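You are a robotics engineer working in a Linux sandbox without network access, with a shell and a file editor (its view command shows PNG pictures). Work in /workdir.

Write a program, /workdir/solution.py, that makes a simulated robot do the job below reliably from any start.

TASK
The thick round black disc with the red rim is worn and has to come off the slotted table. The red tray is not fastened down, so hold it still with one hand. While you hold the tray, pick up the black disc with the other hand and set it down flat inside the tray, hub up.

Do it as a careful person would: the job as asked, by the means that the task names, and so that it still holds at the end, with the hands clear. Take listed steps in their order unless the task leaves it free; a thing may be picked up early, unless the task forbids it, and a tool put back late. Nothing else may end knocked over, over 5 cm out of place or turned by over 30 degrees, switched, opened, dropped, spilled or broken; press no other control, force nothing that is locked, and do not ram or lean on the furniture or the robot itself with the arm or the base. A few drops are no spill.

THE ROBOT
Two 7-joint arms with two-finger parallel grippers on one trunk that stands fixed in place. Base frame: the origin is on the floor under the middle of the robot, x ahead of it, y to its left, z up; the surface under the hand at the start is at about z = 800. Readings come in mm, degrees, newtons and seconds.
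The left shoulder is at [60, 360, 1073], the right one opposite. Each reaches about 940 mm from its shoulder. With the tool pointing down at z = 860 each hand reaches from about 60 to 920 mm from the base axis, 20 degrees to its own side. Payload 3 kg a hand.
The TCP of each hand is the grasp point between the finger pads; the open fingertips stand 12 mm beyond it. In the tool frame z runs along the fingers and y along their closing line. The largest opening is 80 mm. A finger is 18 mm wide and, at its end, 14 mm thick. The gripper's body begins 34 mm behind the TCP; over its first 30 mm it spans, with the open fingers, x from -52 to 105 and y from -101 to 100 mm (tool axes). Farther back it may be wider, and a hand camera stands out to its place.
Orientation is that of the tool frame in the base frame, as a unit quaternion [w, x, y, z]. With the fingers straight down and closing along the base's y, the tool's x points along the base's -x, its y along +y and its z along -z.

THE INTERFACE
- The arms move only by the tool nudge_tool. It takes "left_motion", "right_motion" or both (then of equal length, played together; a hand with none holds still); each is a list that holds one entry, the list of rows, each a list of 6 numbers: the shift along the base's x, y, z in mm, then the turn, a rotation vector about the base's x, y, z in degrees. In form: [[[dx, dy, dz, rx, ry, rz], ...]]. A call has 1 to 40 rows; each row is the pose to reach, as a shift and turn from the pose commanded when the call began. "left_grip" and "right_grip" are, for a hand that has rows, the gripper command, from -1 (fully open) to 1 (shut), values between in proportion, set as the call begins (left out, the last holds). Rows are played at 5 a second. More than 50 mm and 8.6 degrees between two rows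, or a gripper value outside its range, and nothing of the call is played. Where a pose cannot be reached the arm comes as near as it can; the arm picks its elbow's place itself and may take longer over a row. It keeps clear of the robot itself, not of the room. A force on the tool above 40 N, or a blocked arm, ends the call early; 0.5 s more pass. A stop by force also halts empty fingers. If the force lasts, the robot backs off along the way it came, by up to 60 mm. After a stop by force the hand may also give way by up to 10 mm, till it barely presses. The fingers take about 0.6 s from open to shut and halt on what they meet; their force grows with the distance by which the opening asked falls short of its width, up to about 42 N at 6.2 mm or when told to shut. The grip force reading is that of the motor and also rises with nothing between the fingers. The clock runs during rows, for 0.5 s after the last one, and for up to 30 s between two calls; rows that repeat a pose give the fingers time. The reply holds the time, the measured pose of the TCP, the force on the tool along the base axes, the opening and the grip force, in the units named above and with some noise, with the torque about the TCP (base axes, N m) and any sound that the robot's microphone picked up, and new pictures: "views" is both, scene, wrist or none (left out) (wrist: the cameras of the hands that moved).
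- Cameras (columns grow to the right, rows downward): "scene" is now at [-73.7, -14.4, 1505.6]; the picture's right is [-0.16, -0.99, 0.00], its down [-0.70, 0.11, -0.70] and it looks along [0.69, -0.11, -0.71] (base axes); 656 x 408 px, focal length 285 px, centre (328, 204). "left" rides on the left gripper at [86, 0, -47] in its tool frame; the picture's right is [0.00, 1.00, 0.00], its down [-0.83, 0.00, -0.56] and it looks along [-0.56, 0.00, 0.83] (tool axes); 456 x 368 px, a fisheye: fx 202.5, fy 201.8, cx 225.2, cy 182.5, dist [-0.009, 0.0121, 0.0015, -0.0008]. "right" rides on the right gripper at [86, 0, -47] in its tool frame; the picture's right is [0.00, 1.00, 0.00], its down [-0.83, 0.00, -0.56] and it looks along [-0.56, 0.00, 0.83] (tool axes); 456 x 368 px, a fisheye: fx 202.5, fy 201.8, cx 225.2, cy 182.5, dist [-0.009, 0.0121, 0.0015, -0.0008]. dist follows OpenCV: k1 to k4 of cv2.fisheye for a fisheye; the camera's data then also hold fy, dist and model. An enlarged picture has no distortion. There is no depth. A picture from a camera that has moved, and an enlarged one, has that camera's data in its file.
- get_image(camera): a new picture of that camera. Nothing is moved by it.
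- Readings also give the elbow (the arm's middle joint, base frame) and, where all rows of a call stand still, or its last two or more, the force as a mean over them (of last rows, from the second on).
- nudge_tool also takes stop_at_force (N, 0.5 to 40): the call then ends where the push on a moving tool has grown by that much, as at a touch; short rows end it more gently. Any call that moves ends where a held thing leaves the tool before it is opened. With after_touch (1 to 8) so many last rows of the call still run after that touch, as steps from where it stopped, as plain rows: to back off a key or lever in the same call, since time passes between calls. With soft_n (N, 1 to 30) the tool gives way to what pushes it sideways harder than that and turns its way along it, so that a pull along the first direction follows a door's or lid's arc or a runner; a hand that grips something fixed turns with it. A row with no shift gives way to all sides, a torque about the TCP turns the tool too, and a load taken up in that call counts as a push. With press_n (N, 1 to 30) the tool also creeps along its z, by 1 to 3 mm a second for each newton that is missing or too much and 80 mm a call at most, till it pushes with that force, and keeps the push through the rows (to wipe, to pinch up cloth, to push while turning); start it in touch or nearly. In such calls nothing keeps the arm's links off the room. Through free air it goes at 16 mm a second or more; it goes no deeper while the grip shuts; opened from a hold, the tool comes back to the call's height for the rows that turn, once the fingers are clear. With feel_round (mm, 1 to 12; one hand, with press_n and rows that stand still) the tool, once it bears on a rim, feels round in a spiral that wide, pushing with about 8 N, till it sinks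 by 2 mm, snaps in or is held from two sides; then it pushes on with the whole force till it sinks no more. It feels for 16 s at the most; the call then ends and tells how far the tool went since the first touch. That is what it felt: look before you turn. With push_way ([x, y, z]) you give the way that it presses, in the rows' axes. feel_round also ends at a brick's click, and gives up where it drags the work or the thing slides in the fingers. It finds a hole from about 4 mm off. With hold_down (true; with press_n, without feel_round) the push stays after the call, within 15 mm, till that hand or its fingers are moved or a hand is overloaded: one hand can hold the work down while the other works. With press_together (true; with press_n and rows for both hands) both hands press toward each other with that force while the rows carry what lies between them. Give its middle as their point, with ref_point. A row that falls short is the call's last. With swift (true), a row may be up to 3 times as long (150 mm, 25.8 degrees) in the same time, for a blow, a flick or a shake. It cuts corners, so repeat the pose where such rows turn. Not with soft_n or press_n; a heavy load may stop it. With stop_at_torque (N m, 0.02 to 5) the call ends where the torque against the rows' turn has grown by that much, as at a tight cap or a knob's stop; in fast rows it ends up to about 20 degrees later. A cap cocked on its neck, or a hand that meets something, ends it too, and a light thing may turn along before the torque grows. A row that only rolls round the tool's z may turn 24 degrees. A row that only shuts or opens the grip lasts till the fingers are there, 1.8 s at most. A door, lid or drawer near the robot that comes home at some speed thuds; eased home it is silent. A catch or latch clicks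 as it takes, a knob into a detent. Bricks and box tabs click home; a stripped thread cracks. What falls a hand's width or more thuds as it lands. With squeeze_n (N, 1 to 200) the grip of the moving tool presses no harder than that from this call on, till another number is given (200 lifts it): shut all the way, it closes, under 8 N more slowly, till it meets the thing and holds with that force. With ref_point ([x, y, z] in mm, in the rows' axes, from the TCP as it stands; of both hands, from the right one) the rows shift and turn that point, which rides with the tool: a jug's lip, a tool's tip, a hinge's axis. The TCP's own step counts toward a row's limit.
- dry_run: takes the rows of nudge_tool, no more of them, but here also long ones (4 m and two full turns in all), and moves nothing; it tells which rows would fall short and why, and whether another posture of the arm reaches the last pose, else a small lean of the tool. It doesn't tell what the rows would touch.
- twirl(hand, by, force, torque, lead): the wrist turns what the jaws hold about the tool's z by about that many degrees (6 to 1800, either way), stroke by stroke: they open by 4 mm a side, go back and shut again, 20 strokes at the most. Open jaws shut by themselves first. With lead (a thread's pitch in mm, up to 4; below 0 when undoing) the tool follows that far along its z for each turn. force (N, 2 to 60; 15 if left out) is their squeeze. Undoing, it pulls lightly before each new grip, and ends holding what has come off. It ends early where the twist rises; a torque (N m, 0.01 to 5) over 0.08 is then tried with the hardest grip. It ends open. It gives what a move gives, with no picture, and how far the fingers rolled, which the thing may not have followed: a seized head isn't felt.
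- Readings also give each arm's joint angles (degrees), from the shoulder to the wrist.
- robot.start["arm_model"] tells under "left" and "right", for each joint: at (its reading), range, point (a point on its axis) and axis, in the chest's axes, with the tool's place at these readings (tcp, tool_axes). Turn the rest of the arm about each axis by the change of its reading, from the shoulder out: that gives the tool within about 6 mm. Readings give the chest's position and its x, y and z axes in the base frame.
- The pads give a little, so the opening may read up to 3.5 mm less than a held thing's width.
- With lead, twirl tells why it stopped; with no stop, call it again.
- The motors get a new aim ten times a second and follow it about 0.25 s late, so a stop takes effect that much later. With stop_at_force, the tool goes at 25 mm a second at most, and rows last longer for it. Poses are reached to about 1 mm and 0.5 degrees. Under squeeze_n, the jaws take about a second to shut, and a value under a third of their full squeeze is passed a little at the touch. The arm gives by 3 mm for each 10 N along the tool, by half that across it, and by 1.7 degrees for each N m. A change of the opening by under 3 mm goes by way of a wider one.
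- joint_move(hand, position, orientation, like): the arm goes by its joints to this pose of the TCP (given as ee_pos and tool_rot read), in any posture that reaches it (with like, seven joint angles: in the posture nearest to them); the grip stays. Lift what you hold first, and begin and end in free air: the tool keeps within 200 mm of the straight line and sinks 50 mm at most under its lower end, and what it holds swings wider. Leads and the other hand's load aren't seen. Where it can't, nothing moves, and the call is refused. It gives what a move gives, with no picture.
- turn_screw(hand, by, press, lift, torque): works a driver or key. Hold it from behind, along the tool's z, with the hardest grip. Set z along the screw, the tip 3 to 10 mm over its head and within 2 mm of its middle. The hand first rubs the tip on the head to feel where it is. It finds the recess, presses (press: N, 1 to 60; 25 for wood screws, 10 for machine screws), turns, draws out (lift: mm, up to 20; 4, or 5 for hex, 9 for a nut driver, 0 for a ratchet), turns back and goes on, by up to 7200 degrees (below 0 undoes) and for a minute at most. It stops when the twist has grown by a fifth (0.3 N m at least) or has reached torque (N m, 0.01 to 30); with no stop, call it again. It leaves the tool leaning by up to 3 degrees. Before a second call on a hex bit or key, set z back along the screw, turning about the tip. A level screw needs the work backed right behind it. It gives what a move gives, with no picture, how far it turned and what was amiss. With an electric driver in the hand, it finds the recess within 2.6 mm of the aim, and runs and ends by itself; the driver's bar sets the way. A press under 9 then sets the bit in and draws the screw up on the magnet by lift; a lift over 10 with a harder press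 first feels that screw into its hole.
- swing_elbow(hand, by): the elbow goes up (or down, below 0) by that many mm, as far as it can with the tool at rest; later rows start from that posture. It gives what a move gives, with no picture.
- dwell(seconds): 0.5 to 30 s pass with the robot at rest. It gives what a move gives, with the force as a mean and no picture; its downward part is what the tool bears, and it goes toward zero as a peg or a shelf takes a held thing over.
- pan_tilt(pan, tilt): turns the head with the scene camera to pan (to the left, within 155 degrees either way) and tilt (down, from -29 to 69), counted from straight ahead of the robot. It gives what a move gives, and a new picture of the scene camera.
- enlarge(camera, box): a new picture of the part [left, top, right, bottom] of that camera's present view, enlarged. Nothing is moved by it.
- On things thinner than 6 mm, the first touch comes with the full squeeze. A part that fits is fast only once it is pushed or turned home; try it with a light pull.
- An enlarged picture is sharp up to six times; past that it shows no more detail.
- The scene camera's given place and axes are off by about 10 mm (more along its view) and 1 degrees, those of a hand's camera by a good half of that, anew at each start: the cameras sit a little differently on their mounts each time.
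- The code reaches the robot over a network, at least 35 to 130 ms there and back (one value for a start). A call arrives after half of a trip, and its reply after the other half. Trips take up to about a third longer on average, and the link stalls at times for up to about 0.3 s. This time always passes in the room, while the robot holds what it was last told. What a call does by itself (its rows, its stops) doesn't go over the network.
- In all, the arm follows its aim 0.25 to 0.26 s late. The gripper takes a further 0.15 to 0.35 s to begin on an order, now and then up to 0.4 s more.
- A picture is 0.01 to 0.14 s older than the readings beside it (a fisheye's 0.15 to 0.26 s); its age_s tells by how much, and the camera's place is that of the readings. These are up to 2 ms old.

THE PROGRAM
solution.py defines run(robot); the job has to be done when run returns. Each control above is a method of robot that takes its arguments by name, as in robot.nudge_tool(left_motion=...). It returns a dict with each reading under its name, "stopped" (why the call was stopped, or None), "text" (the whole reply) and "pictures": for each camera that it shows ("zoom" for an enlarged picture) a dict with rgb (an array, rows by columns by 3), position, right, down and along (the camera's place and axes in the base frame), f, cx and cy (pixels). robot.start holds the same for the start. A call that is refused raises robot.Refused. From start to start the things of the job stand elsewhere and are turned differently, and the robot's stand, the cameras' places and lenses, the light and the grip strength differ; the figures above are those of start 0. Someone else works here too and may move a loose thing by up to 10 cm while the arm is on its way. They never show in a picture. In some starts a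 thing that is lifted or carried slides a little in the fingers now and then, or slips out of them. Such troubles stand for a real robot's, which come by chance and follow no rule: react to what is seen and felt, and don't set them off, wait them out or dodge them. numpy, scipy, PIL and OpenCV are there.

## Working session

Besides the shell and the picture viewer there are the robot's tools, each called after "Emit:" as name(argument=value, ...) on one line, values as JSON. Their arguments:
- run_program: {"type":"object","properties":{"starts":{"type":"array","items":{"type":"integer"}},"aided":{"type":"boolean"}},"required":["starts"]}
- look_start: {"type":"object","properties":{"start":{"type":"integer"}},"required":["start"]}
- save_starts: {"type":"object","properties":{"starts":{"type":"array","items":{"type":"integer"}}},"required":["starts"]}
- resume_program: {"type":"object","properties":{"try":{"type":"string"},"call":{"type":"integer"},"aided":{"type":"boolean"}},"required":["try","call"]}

Start 0 reads:
t: 0.0
left_ee_pos: [409.0, 35.4, 1095.5]
left_tool_rot: [0.0, 0.0, 1.0, 0.0]
left_force: [-0.2, 0.7, -0.3]
left_torque: [0.01, 0.02, -0.01]
left_opening: 79.8
left_finger_force: 0.1
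left_joint angles: [35.4, -13.3, 7.0, 129.6, 1.8, 63.6, 41.5]
left_elbow: [61.8, 348.9, 1400.3]
right_ee_pos: [491.6, -357.1, 1039.4]
right_tool_rot: [0.0, 0.0, 1.0, 0.0]
right_force: [-0.9, 0.8, 0.2]
right_torque: [0.03, 0.03, 0.0]
right_opening: 79.8
right_finger_force: 0.0
right_joint angles: [0.2, -17.8, 0.2, 142.8, 0.1, 55.0, 0.3]
right_elbow: [43.7, -359.9, 1399.4]
chest position: [0.2, 0.2, 1073.1]
chest axes: [[1.0, 0.0, 0.0], [0.0, 1.0, 0.0], [0.0, 0.0, 1.0]]
head pan, tilt: [-9.0, 45.5]
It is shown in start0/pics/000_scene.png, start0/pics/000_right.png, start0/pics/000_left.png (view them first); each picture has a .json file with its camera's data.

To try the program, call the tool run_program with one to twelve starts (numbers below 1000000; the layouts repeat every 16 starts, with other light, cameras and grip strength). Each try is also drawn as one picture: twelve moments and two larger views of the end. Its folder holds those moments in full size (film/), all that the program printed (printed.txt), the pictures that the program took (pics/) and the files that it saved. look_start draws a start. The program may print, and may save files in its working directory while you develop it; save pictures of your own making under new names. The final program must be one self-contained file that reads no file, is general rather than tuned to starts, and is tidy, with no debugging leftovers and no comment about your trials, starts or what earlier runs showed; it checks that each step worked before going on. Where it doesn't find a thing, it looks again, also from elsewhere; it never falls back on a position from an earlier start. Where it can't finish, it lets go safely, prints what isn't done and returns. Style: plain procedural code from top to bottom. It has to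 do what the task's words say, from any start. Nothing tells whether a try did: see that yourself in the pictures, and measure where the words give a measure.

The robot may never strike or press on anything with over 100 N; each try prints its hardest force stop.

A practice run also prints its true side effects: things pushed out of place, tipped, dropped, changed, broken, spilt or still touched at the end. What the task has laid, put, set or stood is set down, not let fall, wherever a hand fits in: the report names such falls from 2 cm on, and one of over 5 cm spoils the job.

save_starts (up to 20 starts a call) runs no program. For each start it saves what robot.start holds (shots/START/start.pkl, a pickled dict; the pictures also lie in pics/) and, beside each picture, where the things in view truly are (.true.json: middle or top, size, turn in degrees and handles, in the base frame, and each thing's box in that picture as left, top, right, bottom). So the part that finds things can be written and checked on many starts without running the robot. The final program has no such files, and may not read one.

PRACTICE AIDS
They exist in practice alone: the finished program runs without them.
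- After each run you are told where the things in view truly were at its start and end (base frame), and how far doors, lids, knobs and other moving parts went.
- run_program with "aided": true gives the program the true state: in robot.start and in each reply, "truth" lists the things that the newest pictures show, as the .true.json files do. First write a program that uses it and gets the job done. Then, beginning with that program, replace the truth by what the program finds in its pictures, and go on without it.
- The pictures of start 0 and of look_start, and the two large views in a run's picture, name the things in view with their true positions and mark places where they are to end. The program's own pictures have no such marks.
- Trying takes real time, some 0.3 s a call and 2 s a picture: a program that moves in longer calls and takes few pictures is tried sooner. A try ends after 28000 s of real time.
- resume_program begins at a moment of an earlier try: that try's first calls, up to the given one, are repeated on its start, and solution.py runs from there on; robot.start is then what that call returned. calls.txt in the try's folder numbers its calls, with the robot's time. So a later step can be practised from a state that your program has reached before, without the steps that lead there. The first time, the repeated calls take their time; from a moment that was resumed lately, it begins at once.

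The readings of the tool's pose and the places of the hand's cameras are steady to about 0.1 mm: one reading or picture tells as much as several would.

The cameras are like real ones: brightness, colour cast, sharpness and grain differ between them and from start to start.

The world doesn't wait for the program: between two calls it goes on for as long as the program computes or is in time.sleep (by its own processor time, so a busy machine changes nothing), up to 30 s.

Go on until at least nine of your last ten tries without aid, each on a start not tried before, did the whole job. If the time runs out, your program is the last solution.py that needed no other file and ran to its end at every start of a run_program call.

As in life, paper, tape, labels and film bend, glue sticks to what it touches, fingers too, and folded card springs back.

```bash
cd /workdir; ls -laR . | head -50; cat start0/pics/*.json
```

```text
.:
total 16
drwxr-xr-x  4 agent agent 4096 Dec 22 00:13 .
drwxr-xr-x 22 root  root  4096 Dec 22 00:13 ..
drwxr-xr-x  2 agent agent 4096 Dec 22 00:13 pics
drwxr-xr-x  3 agent agent 4096 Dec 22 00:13 start0

./pics:
total 8
drwxr-xr-x 2 agent agent 4096 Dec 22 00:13 .
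drwxr-xr-x 4 agent agent 4096 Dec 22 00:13 ..

./start0:
total 12
drwxr-xr-x 3 agent agent 4096 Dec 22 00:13 .
drwxr-xr-x 4 agent agent 4096 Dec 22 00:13 ..
drwxr-xr-x 2 agent agent 4096 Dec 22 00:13 pics

./start0/pics:
total 836
drwxr-xr-x 2 agent agent   4096 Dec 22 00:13 .
drwxr-xr-x 3 agent agent   4096 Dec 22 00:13 ..
-rw-r--r-- 1 agent agent    267 Jan  1  1970 000_left.json
-rw-r--r-- 1 agent agent 216961 Jan  1  1970 000_left.png
-rw-r--r-- 1 agent agent    269 Jan  1  1970 000_right.json
-rw-r--r-- 1 agent agent 254128 Jan  1  1970 000_right.png
-rw-r--r-- 1 agent agent    194 Jan  1  1970 000_scene.json
-rw-r--r-- 1 agent agent 360056 Jan  1  1970 000_scene.png
{"position": [324.2, 35.8, 1142.7], "right": [0.0002, 1.0, -0.0007], "down": [0.8279, 0.0002, 0.561], "along": [0.561, -0.0006, -0.8279], "f": 202.5, "cx": 225.2, "cy": 182.5, "fy": 201.8, "dist": [-0.009, 0.0121, 0.0015, -0.0008], "model": "fisheye", "age_s": 0.204}{"position": [404.6, -356.3, 1086.1], "right": [0.0001, 1.0, -0.001], "down": [0.8278, 0.0005, 0.5611], "along": [0.5611, -0.0008, -0.8278], "f": 202.5, "cx": 225.2, "cy": 182.5, "fy": 201.8, "dist": [-0.009, 0.0121, 0.0015, -0.0008], "model": "fisheye", "age_s": 0.19}{"position": [-73.7, -14.4, 1505.6], "right": [-0.157, -0.9876, 0.0], "down": [-0.7042, 0.1119, -0.7012], "along": [0.6925, -0.1101, -0.713], "f": 285.4, "cx": 328.0, "cy": 204.0, "age_s": 0.04}
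```

View /workdir/start0/pics/000_scene.png

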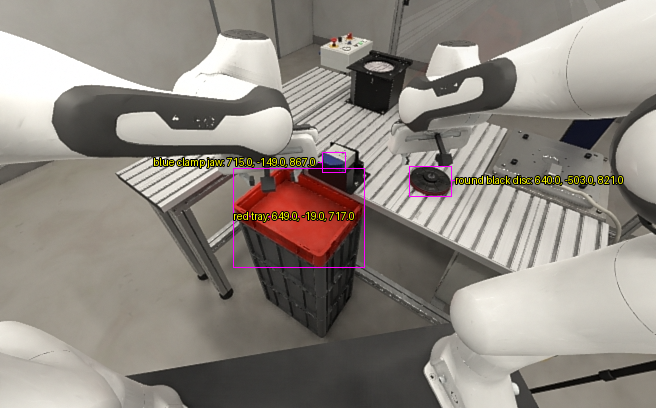

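View /workdir/start0/pics/000_right.png

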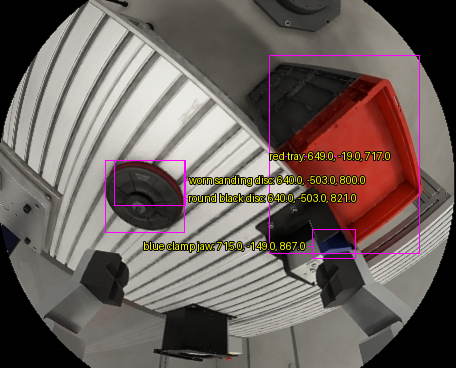

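View /workdir/start0/pics/000_left.png

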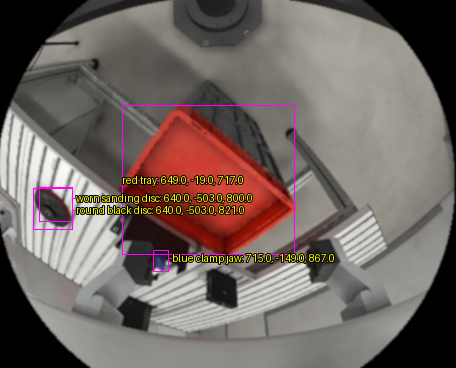

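Emit:
save_starts(starts=[0,1,2,3,4,5,6,7,8,9,10,11,12,13,14,15])

```text
shots/0: start.pkl, pics/000_scene.true.json, pics/000_right.true.json, pics/000_left.true.json
shots/1: start.pkl, pics/000_scene.true.json, pics/000_right.true.json, pics/000_left.true.json
shots/2: start.pkl, pics/000_scene.true.json, pics/000_right.true.json, pics/000_left.true.json
shots/3: start.pkl, pics/000_scene.true.json, pics/000_right.true.json, pics/000_left.true.json
shots/4: start.pkl, pics/000_scene.true.json, pics/000_right.true.json, pics/000_left.true.json
shots/5: start.pkl, pics/000_scene.true.json, pics/000_right.true.json, pics/000_left.true.json
shots/6: start.pkl, pics/000_scene.true.json, pics/000_right.true.json, pics/000_left.true.json
shots/7: start.pkl, pics/000_scene.true.json, pics/000_right.true.json, pics/000_left.true.json
shots/8: start.pkl, pics/000_scene.true.json, pics/000_right.true.json, pics/000_left.true.json
shots/9: start.pkl, pics/000_scene.true.json, pics/000_right.true.json, pics/000_left.true.json
shots/10: start.pkl, pics/000_scene.true.json, pics/000_right.true.json, pics/000_left.true.json
shots/11: start.pkl, pics/000_scene.true.json, pics/000_right.true.json, pics/000_left.true.json
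shots/12: start.pkl, pics/000_scene.true.json, pics/000_right.true.json, pics/000_left.true.json
shots/13: start.pkl, pics/000_scene.true.json, pics/000_right.true.json, pics/000_left.true.json
shots/14: start.pkl, pics/000_scene.true.json, pics/000_right.true.json, pics/000_left.true.json
shots/15: start.pkl, pics/000_scene.true.json, pics/000_right.true.json, pics/000_left.true.json
```

Emit:
look_start(start=1)

```text
t: 0.0
left_ee_pos: [583.5, 247.1, 1040.7]
left_tool_rot: [0.0, 0.0, 1.0, 0.0]
left_force: [0.0, -0.9, 0.6]
left_torque: [0.01, 0.02, -0.02]
left_opening: 80.1
left_finger_force: 0.1
left_joint angles: [8.0, -0.2, 4.2, 123.5, 0.0, 56.7, 12.1]
left_elbow: [138.7, 343.4, 1390.9]
right_ee_pos: [529.9, -356.8, 1031.2]
right_tool_rot: [0.0, 0.0, 1.0, 0.0]
right_force: [-0.1, 0.5, -0.8]
right_torque: [-0.03, -0.02, 0.02]
right_opening: 80.0
right_finger_force: 0.0
right_joint angles: [0.1, -10.5, 0.2, 136.7, 0.1, 53.7, 0.3]
right_elbow: [81.5, -358.2, 1398.1]
chest position: [0.0, 0.0, 1073.0]
chest axes: [[1.0, 0.0, 0.0], [0.0, 1.0, 0.0], [0.0, 0.0, 1.0]]
head pan, tilt: [-5.8, 49.9]
pictures: runs/002_start1/pics/000_scene.png, runs/002_start1/pics/000_right.png, runs/002_start1/pics/000_left.png
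```

```bash
cd /workdir; ls -R shots/0; cat shots/0/pics/*.true.json; python3 -c "
import pickle,pprint
s=pickle.load(open('shots/0/start.pkl','rb'))
for k,v in s.items():
    if k=='pictures':
        for c,p in v.items(): print(c,{a:(b if a!='rgb' else b.shape) for a,b in p.items()})
    else: print(k, repr(v))
"; nproc; python3 -c "import cv2,scipy,numpy;print(cv2.__version__,scipy.__version__,numpy.__version__)"
```

```text
shots/0:
pics
start.pkl

shots/0/pics:
000_left.json
000_left.png
000_left.true.json
000_right.json
000_right.png
000_right.true.json
000_scene.json
000_scene.png
000_scene.true.json
{"time_s": 0.0, "things": [{"name": "red tray", "centre": [649.0, -19.0, 717.0], "size": [298.0, 398.0, 75.0], "yaw": 137.0, "tilt": 0, "foot_top_z": [679.0, 754.0], "box": [122, 105, 294, 254]}, {"name": "round black disc", "centre": [640.0, -503.0, 821.0], "size": [149.0, 149.0, 39.0], "yaw": -140.0, "tilt": 0, "foot_top_z": [801.0, 840.0], "box": [33, 188, 72, 229]}, {"name": "red tray", "top": [649.0, -19.0, 684.0], "size": [250.0, 356.0], "yaw": 137.0}, {"name": "worn sanding disc", "centre": [640.0, -503.0, 800.0], "size": [150.0, 150.0, 1.0], "yaw": -95.0, "tilt": 180, "foot_top_z": [800.0, 801.0], "box": [39, 187, 72, 221]}, {"name": "blue clamp jaw", "centre": [715.0, -149.0, 867.0], "moves": "slides", "axis": [-0.71, 0.71, 0.0], "now": 0.0, "shut_open": [0.0, 5.0], "box": [153, 250, 168, 271]}]}{"time_s": 0.0, "things": [{"name": "red tray", "centre": [649.0, -19.0, 717.0], "size": [298.0, 398.0, 75.0], "yaw": 137.0, "tilt": 0, "foot_top_z": [679.0, 754.0], "box": [269, 55, 419, 253]}, {"name": "round black disc", "centre": [640.0, -503.0, 821.0], "size": [149.0, 149.0, 39.0], "yaw": -140.0, "tilt": 0, "foot_top_z": [801.0, 840.0], "box": [105, 160, 184, 232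]}, {"name": "red tray", "top": [649.0, -19.0, 684.0], "size": [250.0, 356.0], "yaw": 137.0}, {"name": "worn sanding disc", "centre": [640.0, -503.0, 800.0], "size": [150.0, 150.0, 1.0], "yaw": -95.0, "tilt": 180, "foot_top_z": [800.0, 801.0], "box": [114, 160, 185, 205]}, {"name": "blue clamp jaw", "centre": [715.0, -149.0, 867.0], "moves": "slides", "axis": [-0.71, 0.71, 0.0], "now": 0.0, "shut_open": [0.0, 5.0], "box": [312, 229, 355, 258]}]}{"time_s": 0.0, "things": [{"name": "red tray", "centre": [649.0, -19.0, 717.0], "size": [298.0, 398.0, 75.0], "yaw": 137.0, "tilt": 0, "foot_top_z": [679.0, 754.0], "box": [233, 168, 364, 267]}, {"name": "round black disc", "centre": [640.0, -503.0, 821.0], "size": [149.0, 149.0, 39.0], "yaw": -140.0, "tilt": 0, "foot_top_z": [801.0, 840.0], "box": [409, 166, 451, 196]}, {"name": "red tray", "top": [649.0, -19.0, 684.0], "size": [250.0, 356.0], "yaw": 137.0}, {"name": "worn sanding disc", "centre": [640.0, -503.0, 800.0], "size": [150.0, 150.0, 1.0], "yaw": -95.0, "tilt": 180, "foot_top_z": [800.0, 801.0]}, {"name": "blue clamp jaw", "centre": [715.0, -149.0, 867.0], "moves": "slides", "axis": [-0.71, 0.71, 0.0], "now": 0.0, "shut_open": [0.0, 5.0], "box": [322, 152, 345, 172]}]}stopped None
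text 't: 0.0\nleft_ee_pos: [409.0, 35.4, 1095.5]\nleft_tool_rot: [0.0, 0.0, 1.0, 0.0]\nleft_force: [-0.2, 0.7, -0.3]\nleft_torque: [0.01, 0.02, -0.01]\nleft_opening: 79.8\nleft_finger_force: 0.1\nleft_joint angles: [35.4, -13.3, 7.0, 129.6, 1.8, 63.6, 41.5]\nleft_elbow: [61.8, 348.9, 1400.3]\nright_ee_pos: [491.6, -357.1, 1039.4]\nright_tool_rot: [0.0, 0.0, 1.0, 0.0]\nright_force: [-0.9, 0.8, 0.2]\nright_torque: [0.03, 0.03, 0.0]\nright_opening: 79.8\nright_finger_force: 0.0\nright_joint angles: [0.2, -17.8, 0.2, 142.8, 0.1, 55.0, 0.3]\nright_elbow: [43.7, -359.9, 1399.4]\nchest position: [0.2, 0.2, 1073.1]\nchest axes: [[1.0, 0.0, 0.0], [0.0, 1.0, 0.0], [0.0, 0.0, 1.0]]\nhead pan, tilt: [-9.0, 45.5]'
t 0.0
left_ee_pos [409.0, 35.4, 1095.5]
left_tool_rot [0.0, 0.0, 1.0, 0.0]
left_force [-0.2, 0.7, -0.3]
left_torque [0.01, 0.02, -0.01]
left_opening 79.8
left_finger_force 0.1
left_joint angles [35.4, -13.3, 7.0, 129.6, 1.8, 63.6, 41.5]
left_elbow [61.8, 348.9, 1400.3]
right_ee_pos [491.6, -357.1, 1039.4]
right_tool_rot [0.0, 0.0, 1.0, 0.0]
right_force [-0.9, 0.8, 0.2]
right_torque [0.03, 0.03, 0.0]
right_opening 79.8
right_finger_force 0.0
right_joint angles [0.2, -17.8, 0.2, 142.8, 0.1, 55.0, 0.3]
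right_elbow [43.7, -359.9, 1399.4]
chest position [0.2, 0.2, 1073.1]
chest axes [[1.0, 0.0, 0.0], [0.0, 1.0, 0.0], [0.0, 0.0, 1.0]]
head pan, tilt [-9.0, 45.5]
scene {'position': array([ -73.7,  -14.4, 1505.6]), 'right': array([-0.157 , -0.9876,  0.    ]), 'down': array([-0.7042,  0.1119, -0.7012]), 'along': array([ 0.6925, -0.1101, -0.713 ]), 'f': 285.4, 'cx': 328.0, 'cy': 204.0, 'age_s': 0.04, 'rgb': (408, 656, 3)}
right {'position': array([ 404.6, -356.3, 1086.1]), 'right': array([ 1.e-04,  1.e+00, -1.e-03]), 'down': array([8.278e-01, 5.000e-04, 5.611e-01]), 'along': array([ 5.611e-01, -8.000e-04, -8.278e-01]), 'f': 202.5, 'cx': 225.2, 'cy': 182.5, 'fy': 201.8, 'dist': array([-0.009 ,  0.0121,  0.0015, -0.0008]), 'model': 'fisheye', 'age_s': 0.19, 'rgb': (368, 456, 3)}
left {'position': array([ 324.2,   35.8, 1142.7]), 'right': array([ 2.e-04,  1.e+00, -7.e-04]), 'down': array([8.279e-01, 2.000e-04, 5.610e-01]), 'along': array([ 5.610e-01, -6.000e-04, -8.279e-01]), 'f': 202.5, 'cx': 225.2, 'cy': 182.5, 'fy': 201.8, 'dist': array([-0.009 ,  0.0121,  0.0015, -0.0008]), 'model': 'fisheye', 'age_s': 0.204, 'rgb': (368, 456, 3)}
arm_model {'left': {'at': [35.44, -13.34, 7.04, 129.64, 1.8, 63.62, 41.49], 'range': [[-164.0, 164.0], [-99.0, 99.0], [-164.0, 164.0], [6.0, 174.0], [-164.0, 164.0], [-33.0, 179.0], [-209.0, 119.0]], 'point': [[60.0, 360.0, 0.0], [60.0, 360.0, 0.0], [0.6, 402.3, 307.5], [59.6, 347.9, 326.4], [343.0, 93.8, 229.6], [343.0, 93.8, 229.6], [409.0, 35.5, 122.6]], 'axis': [[0.0, 0.0, -1.0], [0.5798, 0.8147, 0.0], [0.188, -0.1338, -0.973], [0.6726, 0.7394, 0.0283], [-0.6711, 0.5935, 0.4443], [0.6625, 0.7491, 0.0001], [-0.0001, 0.0, 1.0]], 'slides': [False, False, False, False, False, False, False], 'tcp': [409.0, 35.5, 22.6], 'tool_axes': [[-1.0, 0.0001, -0.0001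], [0.0001, 1.0, 0.0], [0.0001, 0.0, -1.0]]}, 'right': {'at': [0.18, -17.79, 0.21, 142.83, 0.07, 54.97, 0.34], 'range': [[-164.0, 164.0], [-99.0, 99.0], [-164.0, 164.0], [6.0, 174.0], [-164.0, 164.0], [-33.0, 179.0], [-209.0, 119.0]], 'point': [[60.0, -360.0, 0.0], [60.0, -360.0, 0.0], [-36.5, -360.3, 300.9], [42.0, -359.7, 326.1], [403.8, -357.5, 173.1], [403.8, -357.5, 173.1], [491.8, -357.0, 66.1]], 'axis': [[0.0, 0.0, 1.0], [-0.0031, 1.0, 0.0], [-0.3055, -0.001, 0.9522], [-0.0066, 1.0, -0.0011], [0.8187, 0.0048, -0.5742], [-0.0059, 1.0, -0.0001], [-0.0002, -0.0001, -1.0]], 'slides': [False, False, False, False, False, False, False], 'tcp': [491.7, -357.0, -33.9], 'tool_axes': [[-1.0, 0.0001, 0.0002], [0.0001, 1.0, -0.0001], [-0.0002, -0.0001, -1.0]]}}
2
4.12.0 1.16.1 2.3.5
```

```bash
cd /workdir; python3 -c "
import pickle,json,numpy as np
from PIL import Image
for cam in ['scene','left','right']:
  ims=[pickle.load(open(f'shots/{i}/start.pkl','rb'))['pictures'][cam]['rgb'] for i in range(16)]
  if cam=='scene':
    for h in range(2):
      Image.fromarray(np.vstack([np.hstack(ims[h*8+r*2:h*8+r*2+2]) for r in range(4)])).save(f'pics/m_{cam}{h}.png')
  else:
    Image.fromarray(np.vstack([np.hstack(ims[r*4:r*4+4]) for r in range(4)])).save(f'pics/m_{cam}.png')
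for i in range(16):
  s=pickle.load(open(f'shots/{i}/start.pkl','rb'))
  print(i,s['left_ee_pos'],s['right_ee_pos'],s['head pan, tilt'])
  seen={}
  for cam in ['scene','left','right']:
    t=json.load(open(f'shots/{i}/pics/000_{cam}.true.json'))
    for o in (t if isinstance(t,list) else t.get('things',[])):
      seen[o['name']]={k:v for k,v in o.items() if k not in('box','name')}
  for k,v in seen.items(): print('   ',k,v)
"
```

```text
0 [409.0, 35.4, 1095.5] [491.6, -357.1, 1039.4] [-9.0, 45.5]
    red tray {'top': [649.0, -19.0, 684.0], 'size': [250.0, 356.0], 'yaw': 137.0}
    round black disc {'centre': [640.0, -503.0, 821.0], 'size': [149.0, 149.0, 39.0], 'yaw': -140.0, 'tilt': 0, 'foot_top_z': [801.0, 840.0]}
    worn sanding disc {'centre': [640.0, -503.0, 800.0], 'size': [150.0, 150.0, 1.0], 'yaw': -95.0, 'tilt': 180, 'foot_top_z': [800.0, 801.0]}
    blue clamp jaw {'centre': [715.0, -149.0, 867.0], 'moves': 'slides', 'axis': [-0.71, 0.71, 0.0], 'now': 0.0, 'shut_open': [0.0, 5.0]}
1 [583.5, 247.1, 1040.7] [529.9, -356.8, 1031.2] [-5.8, 49.9]
    red tray {'top': [578.0, 52.0, 684.0], 'size': [250.0, 356.0], 'yaw': 137.0}
    round black disc {'centre': [698.0, -278.0, 821.0], 'size': [149.0, 149.0, 39.0], 'yaw': 18.0, 'tilt': 0, 'foot_top_z': [801.0, 840.0]}
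    worn sanding disc {'centre': [698.0, -278.0, 800.0], 'size': [150.0, 150.0, 1.0], 'yaw': 63.0, 'tilt': 180, 'foot_top_z': [800.0, 801.0]}
    blue clamp jaw {'centre': [644.0, -78.0, 867.0], 'moves': 'slides', 'axis': [-0.71, 0.71, 0.0], 'now': 0.0, 'shut_open': [0.0, 5.0]}
2 [504.6, 109.0, 1094.1] [608.2, -314.7, 1071.6] [-11.9, 52.3]
    red tray {'top': [649.0, 52.0, 684.0], 'size': [250.0, 356.0], 'yaw': 137.0}
    round black disc {'centre': [751.0, -409.0, 821.0], 'size': [149.0, 149.0, 39.0], 'yaw': 24.0, 'tilt': 0, 'foot_top_z': [801.0, 840.0]}
    worn sanding disc {'centre': [751.0, -409.0, 800.0], 'size': [150.0, 150.0, 1.0], 'yaw': 69.0, 'tilt': 180, 'foot_top_z': [800.0, 801.0]}
    blue clamp jaw {'centre': [715.0, -78.0, 867.0], 'moves': 'slides', 'axis': [-0.71, 0.71, 0.0], 'now': 0.0, 'shut_open': [0.0, 5.0]}
3 [623.5, 243.9, 1019.8] [537.2, -299.4, 1095.1] [13.9, 54.7]
    red tray {'top': [614.0, 16.0, 684.0], 'size': [250.0, 356.0], 'yaw': 137.0}
    round black disc {'centre': [820.0, -262.0, 821.0], 'size': [149.0, 149.0, 39.0], 'yaw': -30.0, 'tilt': 0, 'foot_top_z': [801.0, 840.0]}
    blue clamp jaw {'centre': [679.0, -113.0, 867.0], 'moves': 'slides', 'axis': [-0.71, 0.71, 0.0], 'now': 0.0, 'shut_open': [0.0, 5.0]}
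4 [538.8, 261.0, 1034.3] [546.4, -235.2, 1034.9] [-5.0, 53.8]
    red tray {'top': [614.0, 87.0, 684.0], 'size': [250.0, 356.0], 'yaw': 137.0}
    round black disc {'centre': [723.0, -257.0, 821.0], 'size': [149.0, 149.0, 39.0], 'yaw': -29.0, 'tilt': 0, 'foot_top_z': [801.0, 840.0]}
    blue clamp jaw {'centre': [679.0, -43.0, 867.0], 'moves': 'slides', 'axis': [-0.71, 0.71, 0.0], 'now': 0.0, 'shut_open': [0.0, 5.0]}
    worn sanding disc {'centre': [723.0, -257.0, 800.0], 'size': [150.0, 150.0, 1.0], 'yaw': 16.0, 'tilt': 180, 'foot_top_z': [800.0, 801.0]}
5 [680.7, 135.4, 1052.1] [501.8, -383.8, 1018.9] [1.9, 58.2]
    red tray {'top': [578.0, 52.0, 684.0], 'size': [250.0, 356.0], 'yaw': 137.0}
    round black disc {'centre': [821.0, -545.0, 821.0], 'size': [149.0, 149.0, 39.0], 'yaw': -1.0, 'tilt': 0, 'foot_top_z': [801.0, 840.0]}
    blue clamp jaw {'centre': [644.0, -78.0, 867.0], 'moves': 'slides', 'axis': [-0.71, 0.71, 0.0], 'now': 0.0, 'shut_open': [0.0, 5.0]}
    worn sanding disc {'centre': [821.0, -545.0, 800.0], 'size': [150.0, 150.0, 1.0], 'yaw': 44.0, 'tilt': 180, 'foot_top_z': [800.0, 801.0]}
6 [659.5, 192.4, 1028.7] [512.7, -353.4, 1124.0] [8.1, 59.6]
    red tray {'top': [578.0, 52.0, 684.0], 'size': [250.0, 356.0], 'yaw': 137.0}
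    round black disc {'centre': [805.0, -324.0, 821.0], 'size': [149.0, 149.0, 39.0], 'yaw': -115.0, 'tilt': 0, 'foot_top_z': [801.0, 840.0]}
    blue clamp jaw {'centre': [644.0, -78.0, 867.0], 'moves': 'slides', 'axis': [-0.71, 0.71, 0.0], 'now': 0.0, 'shut_open': [0.0, 5.0]}
7 [408.2, 41.8, 1047.8] [518.9, -292.6, 1102.3] [-13.4, 45.5]
    red tray {'top': [614.0, 16.0, 684.0], 'size': [250.0, 356.0], 'yaw': 137.0}
    round black disc {'centre': [806.0, -447.0, 821.0], 'size': [149.0, 149.0, 39.0], 'yaw': -32.0, 'tilt': 0, 'foot_top_z': [801.0, 840.0]}
    blue clamp jaw {'centre': [679.0, -113.0, 867.0], 'moves': 'slides', 'axis': [-0.71, 0.71, 0.0], 'now': 0.0, 'shut_open': [0.0, 5.0]}
    worn sanding disc {'centre': [806.0, -447.0, 800.0], 'size': [150.0, 150.0, 1.0], 'yaw': 13.0, 'tilt': 180, 'foot_top_z': [800.0, 801.0]}
8 [653.5, 166.5, 1062.7] [532.7, -243.9, 1051.5] [3.5, 55.0]
    red tray {'top': [578.0, 52.0, 684.0], 'size': [250.0, 356.0], 'yaw': 137.0}
    round black disc {'centre': [728.0, -257.0, 821.0], 'size': [149.0, 149.0, 39.0], 'yaw': -165.0, 'tilt': 0, 'foot_top_z': [801.0, 840.0]}
    blue clamp jaw {'centre': [644.0, -78.0, 867.0], 'moves': 'slides', 'axis': [-0.71, 0.71, 0.0], 'now': 0.0, 'shut_open': [0.0, 5.0]}
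9 [651.3, 203.8, 1081.9] [515.4, -267.8, 1024.0] [7.0, 49.9]
    red tray {'top': [614.0, 87.0, 684.0], 'size': [250.0, 356.0], 'yaw': 137.0}
    round black disc {'centre': [802.0, -290.0, 821.0], 'size': [149.0, 149.0, 39.0], 'yaw': 156.0, 'tilt': 0, 'foot_top_z': [801.0, 840.0]}
    blue clamp jaw {'centre': [679.0, -43.0, 867.0], 'moves': 'slides', 'axis': [-0.71, 0.71, 0.0], 'now': 0.0, 'shut_open': [0.0, 5.0]}
    worn sanding disc {'centre': [802.0, -290.0, 800.0], 'size': [150.0, 150.0, 1.0], 'yaw': -159.0, 'tilt': 180, 'foot_top_z': [800.0, 801.0]}
10 [478.9, 78.6, 1027.0] [457.5, -309.6, 1071.6] [-16.7, 55.4]
    red tray {'top': [614.0, 16.0, 684.0], 'size': [250.0, 356.0], 'yaw': 137.0}
    round black disc {'centre': [701.0, -492.0, 821.0], 'size': [149.0, 149.0, 39.0], 'yaw': -129.0, 'tilt': 0, 'foot_top_z': [801.0, 840.0]}
    blue clamp jaw {'centre': [679.0, -113.0, 867.0], 'moves': 'slides', 'axis': [-0.71, 0.71, 0.0], 'now': 0.0, 'shut_open': [0.0, 5.0]}
    worn sanding disc {'centre': [701.0, -492.0, 800.0], 'size': [150.0, 150.0, 1.0], 'yaw': -84.0, 'tilt': 180, 'foot_top_z': [800.0, 801.0]}
11 [566.3, 132.1, 1078.7] [491.2, -367.0, 1053.6] [-7.6, 54.0]
    red tray {'top': [614.0, 16.0, 684.0], 'size': [250.0, 356.0], 'yaw': 137.0}
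    round black disc {'centre': [543.0, -407.0, 821.0], 'size': [149.0, 149.0, 39.0], 'yaw': 139.0, 'tilt': 0, 'foot_top_z': [801.0, 840.0]}
    worn sanding disc {'centre': [543.0, -407.0, 800.0], 'size': [150.0, 150.0, 1.0], 'yaw': -176.0, 'tilt': 180, 'foot_top_z': [800.0, 801.0]}
    blue clamp jaw {'centre': [679.0, -113.0, 867.0], 'moves': 'slides', 'axis': [-0.71, 0.71, 0.0], 'now': 0.0, 'shut_open': [0.0, 5.0]}
12 [619.7, 189.9, 1037.9] [605.3, -349.2, 1047.6] [13.3, 44.9]
    red tray {'top': [614.0, 16.0, 684.0], 'size': [250.0, 356.0], 'yaw': 137.0}
    round black disc {'centre': [781.0, -339.0, 821.0], 'size': [149.0, 149.0, 39.0], 'yaw': -62.0, 'tilt': 0, 'foot_top_z': [801.0, 840.0]}
    worn sanding disc {'centre': [781.0, -339.0, 800.0], 'size': [150.0, 150.0, 1.0], 'yaw': -17.0, 'tilt': 180, 'foot_top_z': [800.0, 801.0]}
    blue clamp jaw {'centre': [679.0, -113.0, 867.0], 'moves': 'slides', 'axis': [-0.71, 0.71, 0.0], 'now': 0.0, 'shut_open': [0.0, 5.0]}
13 [571.9, 129.8, 1019.5] [508.2, -328.2, 1112.6] [-4.5, 43.6]
    red tray {'top': [684.0, 16.0, 684.0], 'size': [250.0, 356.0], 'yaw': 137.0}
    round black disc {'centre': [691.0, -408.0, 821.0], 'size': [149.0, 149.0, 39.0], 'yaw': 13.0, 'tilt': 0, 'foot_top_z': [801.0, 840.0]}
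    blue clamp jaw {'centre': [750.0, -113.0, 867.0], 'moves': 'slides', 'axis': [-0.71, 0.71, 0.0], 'now': 0.0, 'shut_open': [0.0, 5.0]}
    worn sanding disc {'centre': [691.0, -408.0, 800.0], 'size': [150.0, 150.0, 1.0], 'yaw': 58.0, 'tilt': 180, 'foot_top_z': [800.0, 801.0]}
14 [480.6, 66.2, 1046.0] [525.0, -410.4, 1048.2] [-11.9, 40.0]
    red tray {'top': [614.0, 16.0, 684.0], 'size': [250.0, 356.0], 'yaw': 137.0}
    round black disc {'centre': [770.0, -525.0, 821.0], 'size': [149.0, 149.0, 39.0], 'yaw': 6.0, 'tilt': 0, 'foot_top_z': [801.0, 840.0]}
    blue clamp jaw {'centre': [679.0, -113.0, 867.0], 'moves': 'slides', 'axis': [-0.71, 0.71, 0.0], 'now': 0.0, 'shut_open': [0.0, 5.0]}
    worn sanding disc {'centre': [770.0, -525.0, 800.0], 'size': [150.0, 150.0, 1.0], 'yaw': 51.0, 'tilt': 180, 'foot_top_z': [800.0, 801.0]}
15 [535.0, 142.4, 1115.4] [550.3, -396.6, 1121.9] [-3.1, 49.0]
    red tray {'top': [614.0, 16.0, 684.0], 'size': [250.0, 356.0], 'yaw': 137.0}
    round black disc {'centre': [936.0, -361.0, 821.0], 'size': [149.0, 149.0, 39.0], 'yaw': 20.0, 'tilt': 0, 'foot_top_z': [801.0, 840.0]}
    blue clamp jaw {'centre': [679.0, -113.0, 867.0], 'moves': 'slides', 'axis': [-0.71, 0.71, 0.0], 'now': 0.0, 'shut_open': [0.0, 5.0]}
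```

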